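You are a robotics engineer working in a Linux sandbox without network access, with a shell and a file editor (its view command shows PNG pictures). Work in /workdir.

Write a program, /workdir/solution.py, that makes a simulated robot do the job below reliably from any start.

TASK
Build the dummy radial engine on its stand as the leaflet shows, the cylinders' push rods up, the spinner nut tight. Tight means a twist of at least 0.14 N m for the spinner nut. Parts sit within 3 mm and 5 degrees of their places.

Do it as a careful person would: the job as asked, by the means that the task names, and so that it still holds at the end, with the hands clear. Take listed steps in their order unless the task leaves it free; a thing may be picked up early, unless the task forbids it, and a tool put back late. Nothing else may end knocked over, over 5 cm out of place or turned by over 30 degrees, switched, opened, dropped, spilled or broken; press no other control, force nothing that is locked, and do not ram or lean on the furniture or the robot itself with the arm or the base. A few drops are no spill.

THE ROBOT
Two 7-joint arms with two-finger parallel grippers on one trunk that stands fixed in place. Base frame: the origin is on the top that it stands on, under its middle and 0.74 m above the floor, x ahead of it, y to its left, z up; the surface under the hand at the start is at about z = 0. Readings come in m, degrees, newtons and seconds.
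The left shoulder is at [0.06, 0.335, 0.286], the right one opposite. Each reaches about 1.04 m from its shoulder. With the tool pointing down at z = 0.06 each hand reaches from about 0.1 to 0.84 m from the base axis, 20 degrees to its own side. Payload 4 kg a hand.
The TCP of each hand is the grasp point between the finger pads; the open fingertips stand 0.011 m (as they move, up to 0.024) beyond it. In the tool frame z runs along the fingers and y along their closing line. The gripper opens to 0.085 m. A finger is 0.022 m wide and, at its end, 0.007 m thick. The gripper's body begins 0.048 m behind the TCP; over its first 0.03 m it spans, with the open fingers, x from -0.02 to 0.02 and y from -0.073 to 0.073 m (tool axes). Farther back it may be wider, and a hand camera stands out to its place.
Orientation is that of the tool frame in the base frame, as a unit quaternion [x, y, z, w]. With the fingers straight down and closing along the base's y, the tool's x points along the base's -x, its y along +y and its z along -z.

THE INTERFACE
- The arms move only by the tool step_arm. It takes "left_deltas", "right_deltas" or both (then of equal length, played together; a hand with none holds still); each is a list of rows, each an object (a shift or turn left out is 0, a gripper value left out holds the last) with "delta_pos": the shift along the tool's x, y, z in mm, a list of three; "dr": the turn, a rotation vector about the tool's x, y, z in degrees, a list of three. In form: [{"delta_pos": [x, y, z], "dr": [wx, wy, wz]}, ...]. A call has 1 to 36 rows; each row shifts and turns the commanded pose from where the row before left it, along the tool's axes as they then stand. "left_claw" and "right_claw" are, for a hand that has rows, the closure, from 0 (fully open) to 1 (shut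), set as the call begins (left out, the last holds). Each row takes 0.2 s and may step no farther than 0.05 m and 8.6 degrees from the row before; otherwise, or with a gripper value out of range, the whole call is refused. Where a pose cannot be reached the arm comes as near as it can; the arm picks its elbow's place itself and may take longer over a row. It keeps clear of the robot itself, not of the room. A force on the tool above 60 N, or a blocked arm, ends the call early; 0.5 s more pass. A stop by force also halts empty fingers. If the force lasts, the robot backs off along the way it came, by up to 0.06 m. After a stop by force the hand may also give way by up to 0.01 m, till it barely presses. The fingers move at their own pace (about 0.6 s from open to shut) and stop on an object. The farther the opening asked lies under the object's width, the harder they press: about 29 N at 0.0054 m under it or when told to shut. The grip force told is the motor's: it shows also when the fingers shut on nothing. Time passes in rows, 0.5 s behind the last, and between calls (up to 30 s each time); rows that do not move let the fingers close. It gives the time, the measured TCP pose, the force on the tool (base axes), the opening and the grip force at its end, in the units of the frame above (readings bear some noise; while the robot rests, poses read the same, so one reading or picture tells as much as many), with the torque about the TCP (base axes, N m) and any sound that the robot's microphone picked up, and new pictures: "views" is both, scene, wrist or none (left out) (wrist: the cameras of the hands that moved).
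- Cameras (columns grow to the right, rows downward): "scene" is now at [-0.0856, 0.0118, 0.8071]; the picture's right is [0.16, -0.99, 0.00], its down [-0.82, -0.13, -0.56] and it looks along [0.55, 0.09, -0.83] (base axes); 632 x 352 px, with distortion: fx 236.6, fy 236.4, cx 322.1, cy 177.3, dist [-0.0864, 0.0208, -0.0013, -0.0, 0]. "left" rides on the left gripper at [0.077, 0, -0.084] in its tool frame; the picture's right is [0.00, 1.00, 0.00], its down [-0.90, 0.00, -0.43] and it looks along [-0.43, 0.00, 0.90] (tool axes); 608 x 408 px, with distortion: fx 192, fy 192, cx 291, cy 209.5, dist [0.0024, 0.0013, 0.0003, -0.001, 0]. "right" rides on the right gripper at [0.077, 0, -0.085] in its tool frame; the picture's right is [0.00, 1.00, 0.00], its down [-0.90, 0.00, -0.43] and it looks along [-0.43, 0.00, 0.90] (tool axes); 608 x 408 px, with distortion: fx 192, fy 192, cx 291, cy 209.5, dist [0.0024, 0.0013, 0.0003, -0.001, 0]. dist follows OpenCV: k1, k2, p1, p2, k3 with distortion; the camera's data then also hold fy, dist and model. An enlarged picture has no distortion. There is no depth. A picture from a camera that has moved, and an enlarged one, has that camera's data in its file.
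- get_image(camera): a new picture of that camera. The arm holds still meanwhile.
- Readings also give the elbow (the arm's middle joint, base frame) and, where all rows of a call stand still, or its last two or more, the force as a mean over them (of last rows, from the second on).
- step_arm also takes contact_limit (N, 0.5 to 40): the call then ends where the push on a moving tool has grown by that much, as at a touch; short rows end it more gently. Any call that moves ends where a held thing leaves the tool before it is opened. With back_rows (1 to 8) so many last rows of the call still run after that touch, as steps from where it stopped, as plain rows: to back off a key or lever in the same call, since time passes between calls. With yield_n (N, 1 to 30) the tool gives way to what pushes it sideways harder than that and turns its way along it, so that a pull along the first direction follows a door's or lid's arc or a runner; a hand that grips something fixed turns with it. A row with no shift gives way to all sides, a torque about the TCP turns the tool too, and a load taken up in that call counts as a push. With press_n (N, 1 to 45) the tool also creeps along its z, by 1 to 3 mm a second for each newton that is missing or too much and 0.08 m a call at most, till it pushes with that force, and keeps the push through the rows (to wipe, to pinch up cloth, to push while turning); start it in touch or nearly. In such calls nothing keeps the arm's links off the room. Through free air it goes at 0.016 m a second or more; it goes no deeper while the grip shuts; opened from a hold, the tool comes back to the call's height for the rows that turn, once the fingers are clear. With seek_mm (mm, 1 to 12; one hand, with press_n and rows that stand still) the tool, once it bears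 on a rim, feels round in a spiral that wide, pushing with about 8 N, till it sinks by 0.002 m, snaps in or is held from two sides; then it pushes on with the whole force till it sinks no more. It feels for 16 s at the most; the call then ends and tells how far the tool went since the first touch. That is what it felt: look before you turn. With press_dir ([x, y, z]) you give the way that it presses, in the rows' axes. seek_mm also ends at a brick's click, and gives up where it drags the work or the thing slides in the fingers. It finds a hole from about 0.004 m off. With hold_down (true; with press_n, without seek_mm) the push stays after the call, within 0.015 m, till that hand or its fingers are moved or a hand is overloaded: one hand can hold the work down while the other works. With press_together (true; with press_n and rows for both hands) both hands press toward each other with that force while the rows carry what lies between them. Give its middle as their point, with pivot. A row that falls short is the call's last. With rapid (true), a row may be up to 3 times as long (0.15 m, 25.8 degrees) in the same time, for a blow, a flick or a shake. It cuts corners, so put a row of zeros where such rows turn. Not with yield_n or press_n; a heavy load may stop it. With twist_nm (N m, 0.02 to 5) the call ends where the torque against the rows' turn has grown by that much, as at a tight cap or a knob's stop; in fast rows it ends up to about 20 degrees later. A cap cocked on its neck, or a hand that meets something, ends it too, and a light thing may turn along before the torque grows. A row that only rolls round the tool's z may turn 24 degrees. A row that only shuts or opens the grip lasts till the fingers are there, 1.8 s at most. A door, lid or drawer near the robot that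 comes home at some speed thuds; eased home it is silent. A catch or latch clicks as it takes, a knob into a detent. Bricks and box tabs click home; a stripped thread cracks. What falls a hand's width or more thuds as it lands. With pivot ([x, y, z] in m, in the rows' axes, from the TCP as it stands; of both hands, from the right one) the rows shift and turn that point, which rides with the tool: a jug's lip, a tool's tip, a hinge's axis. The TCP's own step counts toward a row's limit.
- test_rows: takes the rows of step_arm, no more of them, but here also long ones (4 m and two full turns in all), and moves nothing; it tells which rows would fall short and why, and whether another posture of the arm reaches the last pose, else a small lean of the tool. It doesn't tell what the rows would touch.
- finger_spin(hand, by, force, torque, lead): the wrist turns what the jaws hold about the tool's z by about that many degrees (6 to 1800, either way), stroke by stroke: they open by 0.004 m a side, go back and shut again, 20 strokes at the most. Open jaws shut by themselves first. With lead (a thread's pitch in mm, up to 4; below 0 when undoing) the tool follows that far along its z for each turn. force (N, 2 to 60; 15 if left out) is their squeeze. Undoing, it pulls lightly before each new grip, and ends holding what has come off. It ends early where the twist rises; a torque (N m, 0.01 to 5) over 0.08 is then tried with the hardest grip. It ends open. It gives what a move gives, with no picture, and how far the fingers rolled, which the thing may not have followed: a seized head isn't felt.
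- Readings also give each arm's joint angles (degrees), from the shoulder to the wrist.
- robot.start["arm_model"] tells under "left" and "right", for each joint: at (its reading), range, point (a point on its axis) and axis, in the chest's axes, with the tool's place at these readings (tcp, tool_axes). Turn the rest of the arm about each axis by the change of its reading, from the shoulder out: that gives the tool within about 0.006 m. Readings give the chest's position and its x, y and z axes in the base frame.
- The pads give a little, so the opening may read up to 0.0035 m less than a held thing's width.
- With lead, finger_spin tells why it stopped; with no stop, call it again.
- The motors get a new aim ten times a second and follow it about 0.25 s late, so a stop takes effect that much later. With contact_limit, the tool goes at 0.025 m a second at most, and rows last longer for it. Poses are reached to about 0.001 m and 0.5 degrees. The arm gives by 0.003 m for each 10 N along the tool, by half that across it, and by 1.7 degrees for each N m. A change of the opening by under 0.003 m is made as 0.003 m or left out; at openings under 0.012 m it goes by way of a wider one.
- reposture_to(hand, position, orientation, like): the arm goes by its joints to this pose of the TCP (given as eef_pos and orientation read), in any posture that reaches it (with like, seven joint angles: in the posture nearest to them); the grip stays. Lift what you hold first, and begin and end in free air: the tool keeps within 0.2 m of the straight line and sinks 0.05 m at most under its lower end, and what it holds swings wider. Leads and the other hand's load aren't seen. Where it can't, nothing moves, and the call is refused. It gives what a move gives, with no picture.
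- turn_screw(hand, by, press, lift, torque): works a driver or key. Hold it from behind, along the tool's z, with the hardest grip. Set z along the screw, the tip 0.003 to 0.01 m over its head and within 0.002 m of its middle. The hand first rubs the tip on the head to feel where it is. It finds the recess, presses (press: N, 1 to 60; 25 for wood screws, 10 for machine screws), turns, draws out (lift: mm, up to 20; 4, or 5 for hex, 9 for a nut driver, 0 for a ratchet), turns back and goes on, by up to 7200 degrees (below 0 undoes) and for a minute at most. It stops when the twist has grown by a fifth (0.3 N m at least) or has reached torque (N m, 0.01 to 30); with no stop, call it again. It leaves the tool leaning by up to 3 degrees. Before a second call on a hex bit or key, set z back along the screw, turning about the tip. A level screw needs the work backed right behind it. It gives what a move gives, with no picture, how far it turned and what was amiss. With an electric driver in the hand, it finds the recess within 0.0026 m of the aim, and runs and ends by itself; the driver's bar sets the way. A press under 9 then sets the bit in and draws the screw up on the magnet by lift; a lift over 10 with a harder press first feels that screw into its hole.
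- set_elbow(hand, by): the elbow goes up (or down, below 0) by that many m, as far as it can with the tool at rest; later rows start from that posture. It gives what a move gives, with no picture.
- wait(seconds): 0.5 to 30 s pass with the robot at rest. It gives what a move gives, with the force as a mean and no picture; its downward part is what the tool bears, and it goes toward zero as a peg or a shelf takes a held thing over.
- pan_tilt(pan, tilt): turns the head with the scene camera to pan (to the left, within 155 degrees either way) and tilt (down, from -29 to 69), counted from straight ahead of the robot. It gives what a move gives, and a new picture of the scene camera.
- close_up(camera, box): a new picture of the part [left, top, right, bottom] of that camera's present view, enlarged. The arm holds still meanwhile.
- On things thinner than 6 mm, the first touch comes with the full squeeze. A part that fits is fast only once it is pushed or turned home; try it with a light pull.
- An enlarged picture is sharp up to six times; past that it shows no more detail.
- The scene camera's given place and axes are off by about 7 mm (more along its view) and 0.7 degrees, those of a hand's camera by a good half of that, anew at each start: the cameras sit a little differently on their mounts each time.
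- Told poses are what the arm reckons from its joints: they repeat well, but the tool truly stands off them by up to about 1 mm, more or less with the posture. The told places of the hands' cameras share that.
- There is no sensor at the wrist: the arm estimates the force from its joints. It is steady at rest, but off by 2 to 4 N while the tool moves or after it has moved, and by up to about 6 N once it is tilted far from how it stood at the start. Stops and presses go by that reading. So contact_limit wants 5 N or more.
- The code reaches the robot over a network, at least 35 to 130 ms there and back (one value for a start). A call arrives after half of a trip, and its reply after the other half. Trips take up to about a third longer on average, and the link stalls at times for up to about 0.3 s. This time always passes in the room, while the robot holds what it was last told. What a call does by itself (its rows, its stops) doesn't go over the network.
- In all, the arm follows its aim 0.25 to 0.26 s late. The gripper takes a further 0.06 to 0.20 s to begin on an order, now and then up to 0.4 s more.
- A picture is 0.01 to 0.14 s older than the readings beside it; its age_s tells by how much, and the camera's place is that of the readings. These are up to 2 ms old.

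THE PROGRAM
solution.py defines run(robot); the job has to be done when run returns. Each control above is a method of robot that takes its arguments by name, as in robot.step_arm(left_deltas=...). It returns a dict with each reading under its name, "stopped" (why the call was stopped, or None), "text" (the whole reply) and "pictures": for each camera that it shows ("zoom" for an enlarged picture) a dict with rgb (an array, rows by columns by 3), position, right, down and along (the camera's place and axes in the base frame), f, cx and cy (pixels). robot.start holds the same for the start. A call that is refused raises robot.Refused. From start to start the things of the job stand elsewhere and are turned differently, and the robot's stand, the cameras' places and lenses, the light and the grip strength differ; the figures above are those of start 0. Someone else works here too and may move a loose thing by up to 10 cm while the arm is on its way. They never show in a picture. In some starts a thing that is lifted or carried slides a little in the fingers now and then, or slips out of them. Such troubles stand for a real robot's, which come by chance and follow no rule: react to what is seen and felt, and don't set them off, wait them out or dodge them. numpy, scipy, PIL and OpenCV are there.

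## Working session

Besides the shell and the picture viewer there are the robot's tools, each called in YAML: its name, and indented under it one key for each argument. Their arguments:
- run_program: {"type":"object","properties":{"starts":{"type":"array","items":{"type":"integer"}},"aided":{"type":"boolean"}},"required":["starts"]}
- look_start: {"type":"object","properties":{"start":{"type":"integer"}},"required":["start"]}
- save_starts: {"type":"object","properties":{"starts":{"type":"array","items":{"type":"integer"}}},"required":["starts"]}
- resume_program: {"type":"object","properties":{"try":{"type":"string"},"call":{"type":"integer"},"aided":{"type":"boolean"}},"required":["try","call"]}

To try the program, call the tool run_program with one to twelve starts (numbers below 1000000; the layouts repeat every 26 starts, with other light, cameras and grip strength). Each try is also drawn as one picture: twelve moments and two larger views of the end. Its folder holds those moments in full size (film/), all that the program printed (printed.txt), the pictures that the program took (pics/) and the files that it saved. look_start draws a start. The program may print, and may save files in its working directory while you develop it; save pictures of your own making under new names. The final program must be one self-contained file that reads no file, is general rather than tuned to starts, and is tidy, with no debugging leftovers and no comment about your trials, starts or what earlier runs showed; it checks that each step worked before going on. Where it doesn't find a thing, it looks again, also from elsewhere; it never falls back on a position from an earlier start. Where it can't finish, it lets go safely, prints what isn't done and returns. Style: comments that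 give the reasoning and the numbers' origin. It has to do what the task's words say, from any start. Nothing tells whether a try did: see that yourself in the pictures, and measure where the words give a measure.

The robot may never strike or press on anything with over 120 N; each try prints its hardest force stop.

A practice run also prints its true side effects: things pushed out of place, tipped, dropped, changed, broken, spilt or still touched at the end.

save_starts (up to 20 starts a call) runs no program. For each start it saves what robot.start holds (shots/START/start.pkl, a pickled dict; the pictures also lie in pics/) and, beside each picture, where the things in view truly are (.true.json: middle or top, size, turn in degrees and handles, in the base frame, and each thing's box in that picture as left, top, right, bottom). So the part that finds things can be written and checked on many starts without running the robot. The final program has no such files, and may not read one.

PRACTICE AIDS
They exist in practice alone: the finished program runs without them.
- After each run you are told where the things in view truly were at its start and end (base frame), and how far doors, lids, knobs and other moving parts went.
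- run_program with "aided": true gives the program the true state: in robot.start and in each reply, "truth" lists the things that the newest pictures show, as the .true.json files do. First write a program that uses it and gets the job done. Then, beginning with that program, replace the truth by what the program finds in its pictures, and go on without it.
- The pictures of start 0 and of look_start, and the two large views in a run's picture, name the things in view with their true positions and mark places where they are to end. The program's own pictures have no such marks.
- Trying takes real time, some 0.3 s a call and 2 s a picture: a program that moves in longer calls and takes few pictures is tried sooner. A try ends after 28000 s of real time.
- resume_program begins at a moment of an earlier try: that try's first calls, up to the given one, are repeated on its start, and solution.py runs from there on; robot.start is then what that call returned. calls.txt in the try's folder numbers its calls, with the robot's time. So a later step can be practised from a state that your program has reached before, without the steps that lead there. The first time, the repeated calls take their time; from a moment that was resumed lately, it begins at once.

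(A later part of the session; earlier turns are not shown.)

run_program:
  starts: [312,313,314,315,316,317,318,319,320,321,322,323]

```text
start 312: the program ran to its end; ended at 791 s after 372 calls; force stops 0; side effects: none; picture: runs/036_start312/film.png
truly, at the start (base frame, m): finned cylinder middle [0.373, 0.018, 0.015], turned -125.0 degrees; finned cylinder middle [0.347, 0.126, 0.015], turned -91.0 degrees; finned cylinder middle [0.653, 0.086, 0.015], turned 71.0 degrees; finned cylinder middle [0.572, 0.018, 0.015], turned 30.0 degrees; finned cylinder middle [0.356, -0.187, 0.015], turned -57.0 degrees; finned cylinder middle [0.193, 0.005, 0.015], turned -161.0 degrees; finned cylinder middle [0.367, -0.08, 0.015], turned 51.0 degrees; crankcase cover middle [0.548, 0.314, 0.015], turned -10.0 degrees; ignition ring middle [0.632, 0.525, 0.005], turned 178.0 degrees; drive hub middle [0.809, 0.253, 0.006], turned -88.0 degrees; wooden propeller middle [0.594, 0.113, 0.006], turned -134.0 degrees; propeller washer middle [0.694, 0.274, 0.016], turned 35.0 degrees; spinner nut middle [0.629, 0.22, 0.013], turned 114.0 degrees; leaflet middle [0.372, 0.402, 0.133], turned 52.0 degrees; washer peg middle [0.694, 0.274, 0.011], turned 35.0 degrees
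truly, at the end (base frame, m): finned cylinder middle [0.433, 0.123, 0.059], turned -122.0 degrees; finned cylinder middle [0.484, 0.117, 0.059], turned -71.0 degrees; finned cylinder middle [0.423, 0.213, 0.059], turned 134.0 degrees; finned cylinder middle [0.514, 0.203, 0.059], turned 32.0 degrees; finned cylinder middle [0.519, 0.152, 0.059], turned -20.0 degrees; finned cylinder middle [0.406, 0.166, 0.059], turned -174.0 degrees; finned cylinder middle [0.471, 0.23, 0.059], turned 83.0 degrees; crankcase cover middle [0.465, 0.172, 0.083], turned 4.0 degrees; ignition ring middle [0.465, 0.172, 0.087], turned -167.0 degrees; drive hub middle [0.464, 0.172, 0.104], turned -73.0 degrees; wooden propeller middle [0.465, 0.172, 0.116], turned -135.0 degrees; propeller washer middle [0.465, 0.172, 0.124], turned 50.0 degrees; spinner nut middle [0.465, 0.172, 0.143], turned -118.0 degrees
The engine is built and its nut is tight.

start 313: the program ran to its end; ended at 793 s after 373 calls; force stops 0; side effects: none; picture: runs/036_start313/film.png
truly, at the start (base frame, m): finned cylinder middle [0.883, 0.304, 0.015], turned 37.0 degrees; finned cylinder middle [0.575, 0.292, 0.015], turned -74.0 degrees; finned cylinder middle [0.698, 0.323, 0.015], turned -54.0 degrees; finned cylinder middle [0.77, 0.402, 0.015], turned 164.0 degrees; finned cylinder middle [0.577, 0.134, 0.015], turned -45.0 degrees; finned cylinder middle [0.68, 0.118, 0.015], turned -22.0 degrees; finned cylinder middle [0.822, 0.203, 0.015], turned -54.0 degrees; crankcase cover middle [0.281, 0.233, 0.015], turned -178.0 degrees; ignition ring middle [0.306, 0.113, 0.005], turned -147.0 degrees; drive hub middle [0.117, 0.148, 0.006], turned 49.0 degrees; wooden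 propeller middle [0.373, 0.386, 0.006], turned 16.0 degrees; propeller washer middle [0.183, 0.305, 0.016], turned 171.0 degrees; spinner nut middle [0.614, 0.405, 0.013], turned -148.0 degrees; leaflet middle [0.474, -0.072, 0.133], turned -173.0 degrees
truly, at the end (base frame, m): finned cylinder middle [0.425, 0.259, 0.059], turned 116.0 degrees; finned cylinder middle [0.45, 0.148, 0.059], turned -90.0 degrees; finned cylinder middle [0.495, 0.171, 0.059], turned -39.0 degrees; finned cylinder middle [0.393, 0.221, 0.059], turned 167.0 degrees; finned cylinder middle [0.507, 0.22, 0.059], turned 13.0 degrees; finned cylinder middle [0.475, 0.259, 0.059], turned 64.0 degrees; finned cylinder middle [0.405, 0.171, 0.059], turned -142.0 degrees; crankcase cover middle [0.45, 0.207, 0.083], turned -178.0 degrees; ignition ring middle [0.45, 0.206, 0.087], turned -148.0 degrees; drive hub middle [0.45, 0.207, 0.104], turned 47.0 degrees; wooden propeller middle [0.45, 0.207, 0.116], turned 1.0 degrees; propeller washer middle [0.45, 0.207, 0.124], turned 174.0 degrees; spinner nut middle [0.45, 0.207, 0.143], turned 121.0 degrees
Setback: the fingers missed the cylinder.
The engine is built and its nut is tight.

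start 314: the program ran to its end; ended at 876 s after 449 calls; force stops 0; side effects: none; picture: runs/036_start314/film.png
truly, at the start (base frame, m): finned cylinder middle [0.282, -0.265, 0.015], turned -108.0 degrees; finned cylinder middle [0.191, -0.057, 0.015], turned 31.0 degrees; finned cylinder middle [0.261, 0.173, 0.015], turned 35.0 degrees; finned cylinder middle [0.268, -0.11, 0.015], turned 70.0 degrees; finned cylinder middle [0.392, 0.0, 0.015], turned 130.0 degrees; finned cylinder middle [0.225, 0.077, 0.015], turned 125.0 degrees; finned cylinder middle [0.368, 0.108, 0.015], turned 108.0 degrees; crankcase cover middle [0.622, 0.219, 0.015], turned 62.0 degrees; ignition ring middle [0.767, 0.411, 0.005], turned 94.0 degrees; drive hub middle [0.58, 0.294, 0.006], turned -170.0 degrees; wooden propeller middle [0.652, 0.087, 0.006], turned -125.0 degrees; propeller washer middle [0.68, 0.299, 0.016], turned 26.0 degrees; spinner nut middle [0.755, 0.2, 0.013], turned -163.0 degrees; leaflet middle [0.405, 0.415, 0.133], turned 36.0 degrees
truly, at the end (base frame, m): finned cylinder middle [0.484, 0.117, 0.059], turned -71.0 degrees; finned cylinder middle [0.514, 0.203, 0.059], turned 32.0 degrees; finned cylinder middle [0.52, 0.152, 0.059], turned -20.0 degrees; finned cylinder middle [0.471, 0.23, 0.059], turned 84.0 degrees; finned cylinder middle [0.406, 0.165, 0.059], turned -174.0 degrees; finned cylinder middle [0.433, 0.122, 0.059], turned -122.0 degrees; finned cylinder middle [0.423, 0.213, 0.059], turned 135.0 degrees; crankcase cover middle [0.465, 0.172, 0.083], turned 76.0 degrees; ignition ring middle [0.465, 0.171, 0.087], turned 80.0 degrees; drive hub middle [0.464, 0.172, 0.104], turned 176.0 degrees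; wooden propeller middle [0.464, 0.172, 0.116], turned -134.0 degrees; propeller washer middle [0.465, 0.172, 0.124], turned 10.0 degrees; spinner nut middle [0.465, 0.172, 0.143], turned -130.0 degrees
Setback: the fingers missed the cylinder.
Setback: the cover slipped out.
The engine is built and its nut is tight.

start 315: the program ran to its end; ended at 851 s after 406 calls; force stops 0; side effects: none; picture: runs/036_start315/film.png
truly, at the start (base frame, m): finned cylinder middle [0.617, 0.224, 0.015], turned 65.0 degrees; finned cylinder middle [0.864, 0.27, 0.015], turned -147.0 degrees; finned cylinder middle [0.601, 0.368, 0.015], turned 89.0 degrees; finned cylinder middle [0.798, 0.192, 0.015], turned 159.0 degrees; finned cylinder middle [0.709, 0.295, 0.015], turned 85.0 degrees; finned cylinder middle [0.555, 0.098, 0.015], turned -128.0 degrees; finned cylinder middle [0.702, 0.115, 0.015], turned 23.0 degrees; crankcase cover middle [0.22, 0.141, 0.015], turned 136.0 degrees; ignition ring middle [0.054, 0.191, 0.005], turned -111.0 degrees; drive hub middle [0.325, 0.059, 0.006], turned 173.0 degrees; wooden propeller middle [0.434, 0.277, 0.006], turned 158.0 degrees; propeller washer middle [0.257, 0.306, 0.016], turned 149.0 degrees; spinner nut middle [0.343, 0.371, 0.013], turned 75.0 degrees; leaflet middle [0.458, -0.115, 0.133], turned 170.0 degrees; washer peg middle [0.257, 0.306, 0.011], turned 149.0 degrees
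truly, at the end (base frame, m): finned cylinder middle [0.375, 0.21, 0.059], turned 116.0 degrees; finned cylinder middle [0.4, 0.099, 0.059], turned -90.0 degrees; finned cylinder middle [0.425, 0.21, 0.059], turned 65.0 degrees; finned cylinder middle [0.343, 0.17, 0.059], turned 167.0 degrees; finned cylinder middle [0.457, 0.17, 0.059], turned 13.0 degrees; finned cylinder middle [0.354, 0.12, 0.059], turned -142.0 degrees; finned cylinder middle [0.446, 0.12, 0.059], turned -39.0 degrees; crankcase cover middle [0.4, 0.157, 0.083], turned 136.0 degrees; ignition ring middle [0.4, 0.157, 0.087], turned -111.0 degrees; drive hub middle [0.4, 0.157, 0.104], turned -128.0 degrees; wooden propeller middle [0.4, 0.157, 0.116], turned -180.0 degrees; propeller washer middle [0.4, 0.157, 0.124], turned 143.0 degrees; spinner nut middle [0.4, 0.157, 0.143], turned -60.0 degrees
The engine is built and its nut is tight.

start 316: the program ran to its end; ended at 920 s after 420 calls; force stops 0; side effects: none; picture: runs/036_start316/film.png
truly, at the start (base frame, m): finned cylinder middle [0.533, 0.276, 0.015], turned -97.0 degrees; finned cylinder middle [0.674, 0.285, 0.015], turned 154.0 degrees; finned cylinder middle [0.549, 0.076, 0.015], turned -123.0 degrees; finned cylinder middle [0.762, 0.098, 0.015], turned 97.0 degrees; finned cylinder middle [0.78, 0.249, 0.015], turned 30.0 degrees; finned cylinder middle [0.596, 0.31, 0.015], turned -64.0 degrees; finned cylinder middle [0.64, 0.085, 0.015], turned 10.0 degrees; crankcase cover middle [0.172, 0.132, 0.015], turned 40.0 degrees; ignition ring middle [0.069, 0.228, 0.005], turned -107.0 degrees; drive hub middle [0.02, 0.127, 0.006], turned 132.0 degrees; wooden propeller middle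 [0.359, 0.269, 0.006], turned 166.0 degrees; propeller washer middle [0.198, 0.321, 0.016], turned -159.0 degrees; spinner nut middle [0.289, 0.18, 0.013], turned 144.0 degrees; leaflet middle [0.4, -0.113, 0.133], turned 179.0 degrees; washer peg middle [0.198, 0.321, 0.011], turned -159.0 degrees
truly, at the end (base frame, m): finned cylinder middle [0.4, 0.099, 0.059], turned -90.0 degrees; finned cylinder middle [0.343, 0.169, 0.059], turned 168.0 degrees; finned cylinder middle [0.355, 0.121, 0.059], turned -142.0 degrees; finned cylinder middle [0.375, 0.21, 0.059], turned 116.0 degrees; finned cylinder middle [0.426, 0.209, 0.059], turned 64.0 degrees; finned cylinder middle [0.446, 0.12, 0.059], turned -39.0 degrees; finned cylinder middle [0.457, 0.17, 0.059], turned 13.0 degrees; crankcase cover middle [0.4, 0.157, 0.083], turned 40.0 degrees; ignition ring middle [0.399, 0.156, 0.087], turned -107.0 degrees; drive hub middle [0.4, 0.157, 0.104], turned 131.0 degrees; wooden propeller middle [0.4, 0.157, 0.116], turned -179.0 degrees; propeller washer middle [0.4, 0.157, 0.124], turned -162.0 degrees; spinner nut middle [0.4, 0.157, 0.143], turned 77.0 degrees
The engine is built and its nut is tight.

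start 317: the program ran to its end; ended at 875 s after 409 calls; force stops 0; side effects: none; picture: runs/036_start317/film.png
truly, at the start (base frame, m): finned cylinder middle [0.477, 0.3, 0.015], turned 9.0 degrees; finned cylinder middle [0.546, 0.244, 0.015], turned -77.0 degrees; finned cylinder middle [0.7, 0.173, 0.015], turned 70.0 degrees; finned cylinder middle [0.609, 0.192, 0.015], turned 81.0 degrees; finned cylinder middle [0.724, 0.064, 0.015], turned 180.0 degrees; finned cylinder middle [0.812, 0.151, 0.015], turned -143.0 degrees; finned cylinder middle [0.561, 0.086, 0.015], turned 10.0 degrees; crankcase cover middle [0.169, 0.04, 0.015], turned 92.0 degrees; ignition ring middle [-0.034, 0.154, 0.005], turned -58.0 degrees; drive hub middle [0.497, 0.089, 0.006], turned -104.0 degrees; wooden propeller middle [0.27, 0.174, 0.006], turned 96.0 degrees; propeller washer middle [0.162, 0.359, 0.016], turned 171.0 degrees; spinner nut middle [0.195, 0.125, 0.013], turned -103.0 degrees; leaflet middle [0.453, -0.122, 0.133], turned 164.0 degrees; washer peg middle [0.162, 0.359, 0.011], turned 171.0 degrees
truly, at the end (base frame, m): finned cylinder middle [0.446, 0.121, 0.059], turned -39.0 degrees; finned cylinder middle [0.4, 0.098, 0.059], turned -90.0 degrees; finned cylinder middle [0.375, 0.21, 0.059], turned 115.0 degrees; finned cylinder middle [0.425, 0.21, 0.059], turned 65.0 degrees; finned cylinder middle [0.343, 0.17, 0.059], turned 167.0 degrees; finned cylinder middle [0.354, 0.121, 0.059], turned -142.0 degrees; finned cylinder middle [0.457, 0.17, 0.059], turned 13.0 degrees; crankcase cover middle [0.4, 0.157, 0.083], turned 93.0 degrees; ignition ring middle [0.4, 0.157, 0.087], turned -59.0 degrees; drive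 hub middle [0.4, 0.157, 0.104], turned -23.0 degrees; wooden propeller middle [0.4, 0.157, 0.116], turned 180.0 degrees; propeller washer middle [0.4, 0.157, 0.124], turned 172.0 degrees; spinner nut middle [0.4, 0.157, 0.143], turned -73.0 degrees
The engine is built and its nut is tight.

start 318: the program ran to its end; ended at 758 s after 377 calls; force stops 0; side effects: none; picture: runs/036_start318/film.png
truly, at the start (base frame, m): finned cylinder middle [0.596, 0.264, 0.015], turned -47.0 degrees; finned cylinder middle [0.785, 0.066, 0.015], turned -3.0 degrees; finned cylinder middle [0.396, 0.351, 0.015], turned -151.0 degrees; finned cylinder middle [0.534, 0.096, 0.015], turned 94.0 degrees; finned cylinder middle [0.808, 0.248, 0.015], turned 81.0 degrees; finned cylinder middle [0.613, 0.178, 0.015], turned 126.0 degrees; finned cylinder middle [0.731, 0.264, 0.015], turned 42.0 degrees; crankcase cover middle [0.297, 0.291, 0.015], turned 72.0 degrees; ignition ring middle [0.328, 0.116, 0.005], turned 19.0 degrees; drive hub middle [0.296, 0.209, 0.006], turned 81.0 degrees; wooden propeller middle [0.622, 0.349, 0.006], turned -167.0 degrees; propeller washer middle [0.158, 0.314, 0.016], turned -157.0 degrees; spinner nut middle [0.146, 0.141, 0.013], turned -126.0 degrees; leaflet middle [0.43, -0.07, 0.133], turned 179.0 degrees
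truly, at the end (base frame, m): finned cylinder middle [0.495, 0.171, 0.059], turned -39.0 degrees; finned cylinder middle [0.507, 0.22, 0.059], turned 13.0 degrees; finned cylinder middle [0.405, 0.171, 0.059], turned -142.0 degrees; finned cylinder middle [0.425, 0.259, 0.059], turned 116.0 degrees; finned cylinder middle [0.45, 0.149, 0.059], turned -90.0 degrees; finned cylinder middle [0.393, 0.22, 0.059], turned 167.0 degrees; finned cylinder middle [0.476, 0.26, 0.059], turned 64.0 degrees; crankcase cover middle [0.45, 0.207, 0.083], turned 72.0 degrees; ignition ring middle [0.45, 0.207, 0.087], turned 19.0 degrees; drive hub middle [0.45, 0.207, 0.104], turned 82.0 degrees; wooden propeller middle [0.45, 0.207, 0.116], turned -179.0 degrees; propeller washer middle [0.45, 0.207, 0.124], turned -99.0 degrees; spinner nut middle [0.45, 0.207, 0.143], turned 99.0 degrees
The engine is built and its nut is tight.

start 319: the program ran to its end; ended at 884 s after 405 calls; force stops 0; side effects: none; picture: runs/036_start319/film.png
truly, at the start (base frame, m): finned cylinder middle [0.601, 0.268, 0.015], turned 140.0 degrees; finned cylinder middle [0.693, 0.344, 0.015], turned 40.0 degrees; finned cylinder middle [0.701, 0.029, 0.015], turned -37.0 degrees; finned cylinder middle [0.685, 0.147, 0.015], turned 152.0 degrees; finned cylinder middle [0.532, 0.172, 0.015], turned -148.0 degrees; finned cylinder middle [0.446, 0.27, 0.015], turned -34.0 degrees; finned cylinder middle [0.61, 0.107, 0.015], turned 75.0 degrees; crankcase cover middle [-0.051, 0.2, 0.015], turned -3.0 degrees; ignition ring middle [0.07, 0.238, 0.005], turned -150.0 degrees; drive hub middle [0.213, 0.245, 0.006], turned -143.0 degrees; wooden propeller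 middle [0.291, 0.169, 0.006], turned -96.0 degrees; propeller washer middle [0.273, 0.346, 0.016], turned 159.0 degrees; spinner nut middle [0.352, 0.363, 0.013], turned 141.0 degrees; leaflet middle [0.404, -0.097, 0.133], turned 176.0 degrees; washer peg middle [0.273, 0.346, 0.011], turned 159.0 degrees
truly, at the end (base frame, m): finned cylinder middle [0.343, 0.17, 0.059], turned 167.0 degrees; finned cylinder middle [0.425, 0.21, 0.059], turned 64.0 degrees; finned cylinder middle [0.445, 0.121, 0.059], turned -39.0 degrees; finned cylinder middle [0.4, 0.098, 0.059], turned -90.0 degrees; finned cylinder middle [0.355, 0.121, 0.059], turned -142.0 degrees; finned cylinder middle [0.457, 0.17, 0.059], turned 13.0 degrees; finned cylinder middle [0.374, 0.21, 0.059], turned 116.0 degrees; crankcase cover middle [0.4, 0.157, 0.083], turned -4.0 degrees; ignition ring middle [0.399, 0.157, 0.087], turned -150.0 degrees; drive hub middle [0.4, 0.157, 0.104], turned -143.0 degrees; wooden propeller middle [0.4, 0.157, 0.116], turned -179.0 degrees; propeller washer middle [0.4, 0.157, 0.124], turned 163.0 degrees; spinner nut middle [0.4, 0.157, 0.143], turned -42.0 degrees
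The engine is built and its nut is tight.

start 320: the program ran to its end; ended at 899 s after 392 calls; force stops 0; side effects: none; picture: runs/036_start320/film.png
truly, at the start (base frame, m): finned cylinder middle [0.712, 0.342, 0.015], turned 36.0 degrees; finned cylinder middle [0.543, 0.25, 0.015], turned 19.0 degrees; finned cylinder middle [0.741, 0.199, 0.015], turned -169.0 degrees; finned cylinder middle [0.636, 0.245, 0.015], turned -155.0 degrees; finned cylinder middle [0.509, 0.08, 0.015], turned -169.0 degrees; finned cylinder middle [0.636, 0.136, 0.015], turned -87.0 degrees; finned cylinder middle [0.539, 0.148, 0.015], turned 96.0 degrees; crankcase cover middle [0.147, 0.159, 0.015], turned 11.0 degrees; ignition ring middle [-0.038, 0.285, 0.005], turned -165.0 degrees; drive hub middle [0.247, 0.036, 0.006], turned -34.0 degrees; wooden propeller middle [0.371, 0.311, 0.006], turned -5.0 degrees; propeller washer middle [0.171, 0.337, 0.016], turned -164.0 degrees; spinner nut middle [0.286, 0.13, 0.013], turned -172.0 degrees; leaflet middle [0.523, -0.114, 0.133], turned 171.0 degrees; washer peg middle [0.171, 0.337, 0.011], turned -164.0 degrees
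truly, at the end (base frame, m): finned cylinder middle [0.425, 0.21, 0.059], turned 65.0 degrees; finned cylinder middle [0.456, 0.17, 0.059], turned 13.0 degrees; finned cylinder middle [0.355, 0.121, 0.059], turned -141.0 degrees; finned cylinder middle [0.374, 0.21, 0.059], turned 116.0 degrees; finned cylinder middle [0.343, 0.17, 0.059], turned 167.0 degrees; finned cylinder middle [0.4, 0.099, 0.059], turned -90.0 degrees; finned cylinder middle [0.446, 0.121, 0.059], turned -39.0 degrees; crankcase cover middle [0.4, 0.157, 0.083], turned 11.0 degrees; ignition ring middle [0.399, 0.158, 0.087], turned -164.0 degrees; drive hub middle [0.4, 0.157, 0.104], turned -53.0 degrees; wooden propeller middle [0.4, 0.157, 0.116], turned 0.0 degrees; propeller washer middle [0.4, 0.157, 0.124], turned -158.0 degrees; spinner nut middle [0.4, 0.157, 0.143], turned -75.0 degrees
The engine is built and its nut is tight.

start 321: the program ran to its end; ended at 937 s after 426 calls; force stops 0; side effects: none; picture: runs/036_start321/film.png
truly, at the start (base frame, m): finned cylinder middle [0.571, 0.159, 0.015], turned -112.0 degrees; finned cylinder middle [0.674, 0.265, 0.015], turned 118.0 degrees; finned cylinder middle [0.681, 0.035, 0.015], turned -159.0 degrees; finned cylinder middle [0.7, 0.177, 0.015], turned -144.0 degrees; finned cylinder middle [0.578, 0.339, 0.015], turned 157.0 degrees; finned cylinder middle [0.501, 0.105, 0.015], turned -114.0 degrees; finned cylinder middle [0.408, 0.173, 0.015], turned -97.0 degrees; crankcase cover middle [0.071, 0.142, 0.015], turned -175.0 degrees; ignition ring middle [-0.049, 0.321, 0.005], turned 49.0 degrees; drive hub middle [0.217, 0.056, 0.006], turned -124.0 degrees; wooden propeller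 middle [0.236, 0.295, 0.006], turned 159.0 degrees; propeller washer middle [0.075, 0.249, 0.016], turned -180.0 degrees; spinner nut middle [0.152, 0.138, 0.013], turned -9.0 degrees; leaflet middle [0.37, -0.126, 0.133], turned -177.0 degrees
truly, at the end (base frame, m): finned cylinder middle [0.357, 0.17, 0.059], turned 13.0 degrees; finned cylinder middle [0.325, 0.21, 0.059], turned 64.0 degrees; finned cylinder middle [0.346, 0.121, 0.059], turned -39.0 degrees; finned cylinder middle [0.275, 0.21, 0.059], turned 115.0 degrees; finned cylinder middle [0.243, 0.17, 0.059], turned 167.0 degrees; finned cylinder middle [0.3, 0.099, 0.059], turned -90.0 degrees; finned cylinder middle [0.254, 0.121, 0.059], turned -141.0 degrees; crankcase cover middle [0.3, 0.157, 0.083], turned -179.0 degrees; ignition ring middle [0.299, 0.157, 0.087], turned 76.0 degrees; drive hub middle [0.3, 0.157, 0.104], turned -143.0 degrees; wooden propeller middle [0.3, 0.157, 0.116], turned -180.0 degrees; propeller washer middle [0.3, 0.157, 0.124], turned -180.0 degrees; spinner nut middle [0.3, 0.157, 0.143], turned 117.0 degrees
Setback: the fingers missed the cylinder.
The engine is built and its nut is tight.

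start 322: the program ran to its end; ended at 794 s after 364 calls; force stops 0; side effects: none; picture: runs/036_start322/film.png
truly, at the start (base frame, m): finned cylinder middle [0.63, 0.158, 0.015], turned 10.0 degrees; finned cylinder middle [0.758, 0.019, 0.015], turned -14.0 degrees; finned cylinder middle [0.763, 0.174, 0.015], turned 60.0 degrees; finned cylinder middle [0.805, 0.284, 0.015], turned 9.0 degrees; finned cylinder middle [0.551, 0.3, 0.015], turned -20.0 degrees; finned cylinder middle [0.551, 0.198, 0.015], turned -108.0 degrees; finned cylinder middle [0.522, 0.087, 0.015], turned -70.0 degrees; crankcase cover middle [0.14, 0.156, 0.015], turned 76.0 degrees; ignition ring middle [0.016, 0.169, 0.005], turned 77.0 degrees; drive hub middle [0.477, 0.325, 0.006], turned -57.0 degrees; wooden propeller middle [0.331, 0.305, 0.006], turned -17.0 degrees; propeller washer middle [0.158, 0.275, 0.016], turned -154.0 degrees; spinner nut middle [0.291, 0.052, 0.013], turned 60.0 degrees; leaflet middle [0.477, -0.123, 0.133], turned -171.0 degrees; washer peg middle [0.158, 0.275, 0.011], turned -154.0 degrees
truly, at the end (base frame, m): finned cylinder middle [0.457, 0.17, 0.059], turned 13.0 degrees; finned cylinder middle [0.343, 0.17, 0.059], turned 167.0 degrees; finned cylinder middle [0.426, 0.21, 0.059], turned 65.0 degrees; finned cylinder middle [0.375, 0.209, 0.059], turned 115.0 degrees; finned cylinder middle [0.446, 0.121, 0.059], turned -39.0 degrees; finned cylinder middle [0.4, 0.098, 0.059], turned -90.0 degrees; finned cylinder middle [0.354, 0.12, 0.059], turned -141.0 degrees; crankcase cover middle [0.4, 0.157, 0.083], turned 78.0 degrees; ignition ring middle [0.399, 0.158, 0.087], turned 77.0 degrees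; drive hub middle [0.4, 0.157, 0.104], turned -54.0 degrees; wooden propeller middle [0.4, 0.157, 0.116], turned 1.0 degrees; propeller washer middle [0.4, 0.157, 0.124], turned -142.0 degrees; spinner nut middle [0.4, 0.157, 0.143], turned 105.0 degrees
The engine is built and its nut is tight.

start 323: the program ran to its end; ended at 820 s after 390 calls; force stops 0; side effects: none; picture: runs/036_start323/film.png
truly, at the start (base frame, m): finned cylinder middle [0.45, 0.328, 0.015], turned -22.0 degrees; finned cylinder middle [0.603, 0.202, 0.015], turned -168.0 degrees; finned cylinder middle [0.596, 0.294, 0.015], turned -111.0 degrees; finned cylinder middle [0.575, 0.385, 0.015], turned -106.0 degrees; finned cylinder middle [0.697, 0.289, 0.015], turned 104.0 degrees; finned cylinder middle [0.808, 0.129, 0.015], turned -54.0 degrees; finned cylinder middle [0.594, 0.127, 0.015], turned 61.0 degrees; crankcase cover middle [0.214, 0.182, 0.015], turned 103.0 degrees; ignition ring middle [0.28, 0.281, 0.005], turned 22.0 degrees; drive hub middle [0.217, 0.104, 0.006], turned 180.0 degrees; wooden propeller middle [0.348, 0.304, 0.006], turned 87.0 degrees; propeller washer middle [0.165, 0.352, 0.016], turned 166.0 degrees; spinner nut middle [0.443, 0.393, 0.013], turned -152.0 degrees; leaflet middle [0.48, -0.088, 0.133], turned -166.0 degrees; washer peg middle [0.165, 0.352, 0.011], turned 166.0 degrees
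truly, at the end (base frame, m): finned cylinder middle [0.495, 0.171, 0.059], turned -38.0 degrees; finned cylinder middle [0.393, 0.22, 0.059], turned 167.0 degrees; finned cylinder middle [0.45, 0.148, 0.059], turned -90.0 degrees; finned cylinder middle [0.404, 0.171, 0.059], turned -142.0 degrees; finned cylinder middle [0.425, 0.26, 0.059], turned 116.0 degrees; finned cylinder middle [0.507, 0.22, 0.059], turned 13.0 degrees; finned cylinder middle [0.475, 0.26, 0.059], turned 65.0 degrees; crankcase cover middle [0.45, 0.207, 0.083], turned 105.0 degrees; ignition ring middle [0.451, 0.207, 0.087], turned 22.0 degrees; drive hub middle [0.45, 0.207, 0.104], turned 179.0 degrees; wooden propeller middle [0.45, 0.207, 0.116], turned 0.0 degrees; propeller washer middle [0.45, 0.207, 0.124], turned 172.0 degrees; spinner nut middle [0.45, 0.207, 0.143], turned 108.0 degrees
The engine is built and its nut is tight.
```

View /workdir/runs/036_start314/film.png

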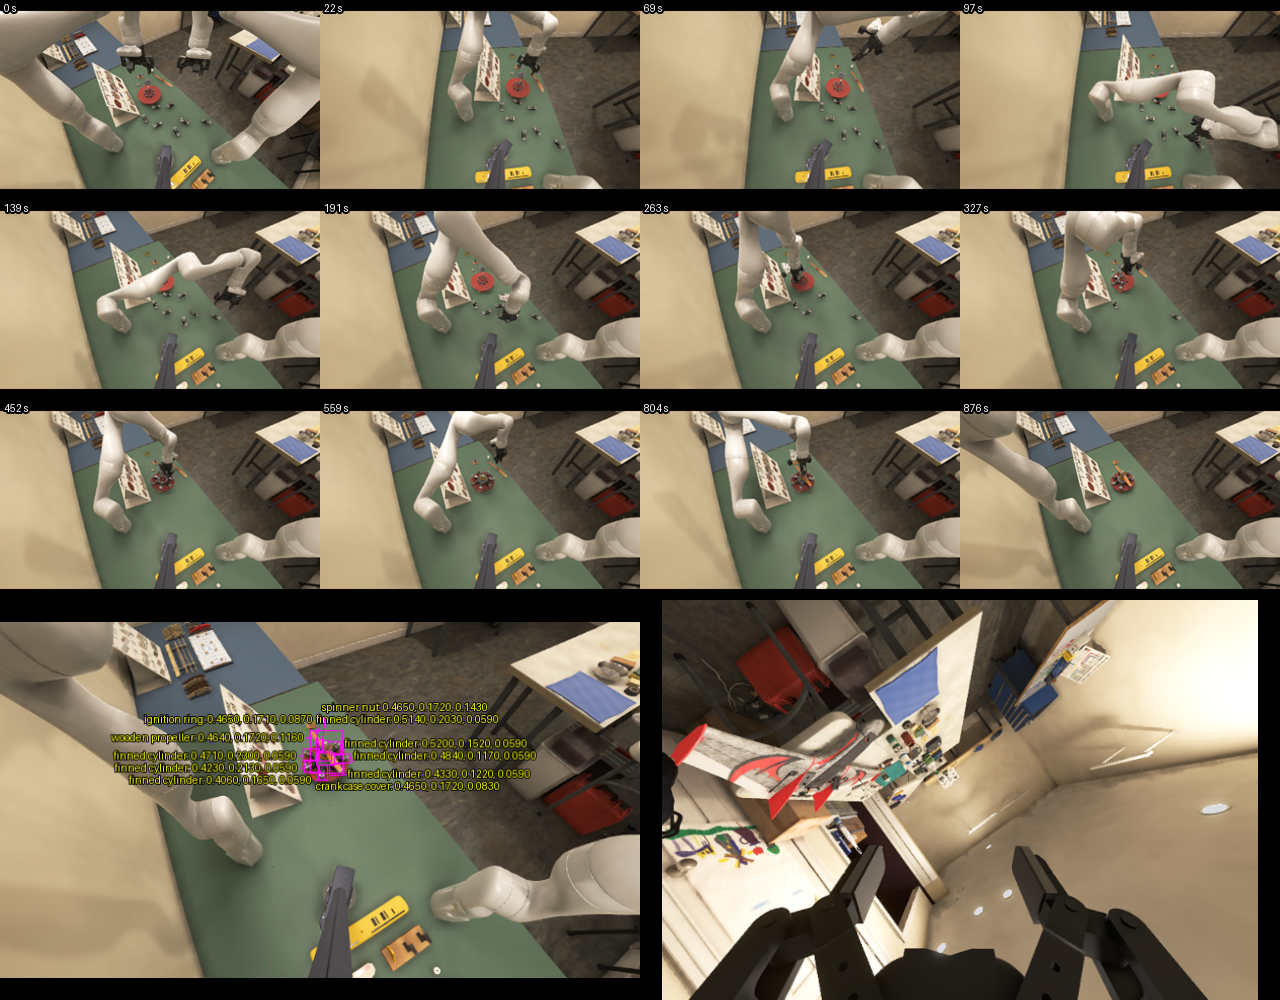

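```bash
cd /workdir; ls runs/036_start314 runs/036_start314/film; cat runs/036_start314/printed.txt; for r in runs/036_*; do echo $r; grep finger_spin $r/calls.txt | tail -3 | cut -c1-260; done
```

```text
runs/036_start314:
calls.txt
film
film.png
pics
printed.txt
solution.py

runs/036_start314/film:
00_0s.png
01_22s.png
02_69s.png
03_97s.png
04_139s.png
05_191s.png
06_263s.png
07_327s.png
08_452s.png
09_559s.png
10_804s.png
11_876s.png
Setback: the fingers missed the cylinder.
Setback: the cover slipped out.
The engine is built and its nut is tight.
runs/036_start312
364 756.8 s finger_spin
365 769.5 s finger_spin
366 781.0 s finger_spin
runs/036_start313
364 761.7 s finger_spin
365 773.1 s finger_spin
366 784.3 s finger_spin
runs/036_start314
439 840.7 s finger_spin
440 853.7 s finger_spin
441 865.1 s finger_spin
runs/036_start315
396 816.3 s finger_spin
397 828.1 s finger_spin
398 839.7 s finger_spin
runs/036_start316
410 887.1 s finger_spin
411 898.8 s finger_spin
412 909.9 s finger_spin
runs/036_start317
401 842.0 s finger_spin
402 853.5 s finger_spin
403 864.9 s finger_spin
runs/036_start318
369 725.6 s finger_spin
370 737.2 s finger_spin
371 748.6 s finger_spin
runs/036_start319
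396 848.6 s finger_spin
397 861.2 s finger_spin
398 873.1 s finger_spin
runs/036_start320
382 865.9 s finger_spin
383 877.8 s finger_spin
384 889.4 s finger_spin
runs/036_start321
414 902.0 s finger_spin
415 913.6 s finger_spin
416 925.4 s finger_spin
runs/036_start322
356 761.3 s finger_spin
357 773.1 s finger_spin
358 784.6 s finger_spin
runs/036_start323
381 788.0 s finger_spin
382 799.4 s finger_spin
383 810.8 s finger_spin
```

```bash
cd /workdir && ls runs/036_start314/pics | tail -6; cat > endpics.py <<'EOF'
import sys, glob, cv2, numpy as np
ims = []
for r in sorted(glob.glob(f'runs/{sys.argv[1]}_start*')):
    f = sorted(glob.glob(r + '/pics/*zoom*.png'), key=lambda p: int(p.split('/')[-1].split('_')[0]))[-1]
    im = cv2.resize(cv2.imread(f), (450, 302)); cv2.putText(im, r[-3:], (5, 20), 0, .7, (0, 255, 255), 2); ims.append(im)
while len(ims) % 3: ims.append(0 * ims[0])
cv2.imwrite('tmp/m.png', np.vstack([np.hstack(ims[i:i + 3]) for i in range(0, len(ims), 3)]))
EOF
python endpics.py 036
```

```text
467_zoom.json
467_zoom.png
475_zoom.json
475_zoom.png
491_zoom.json
491_zoom.png
```

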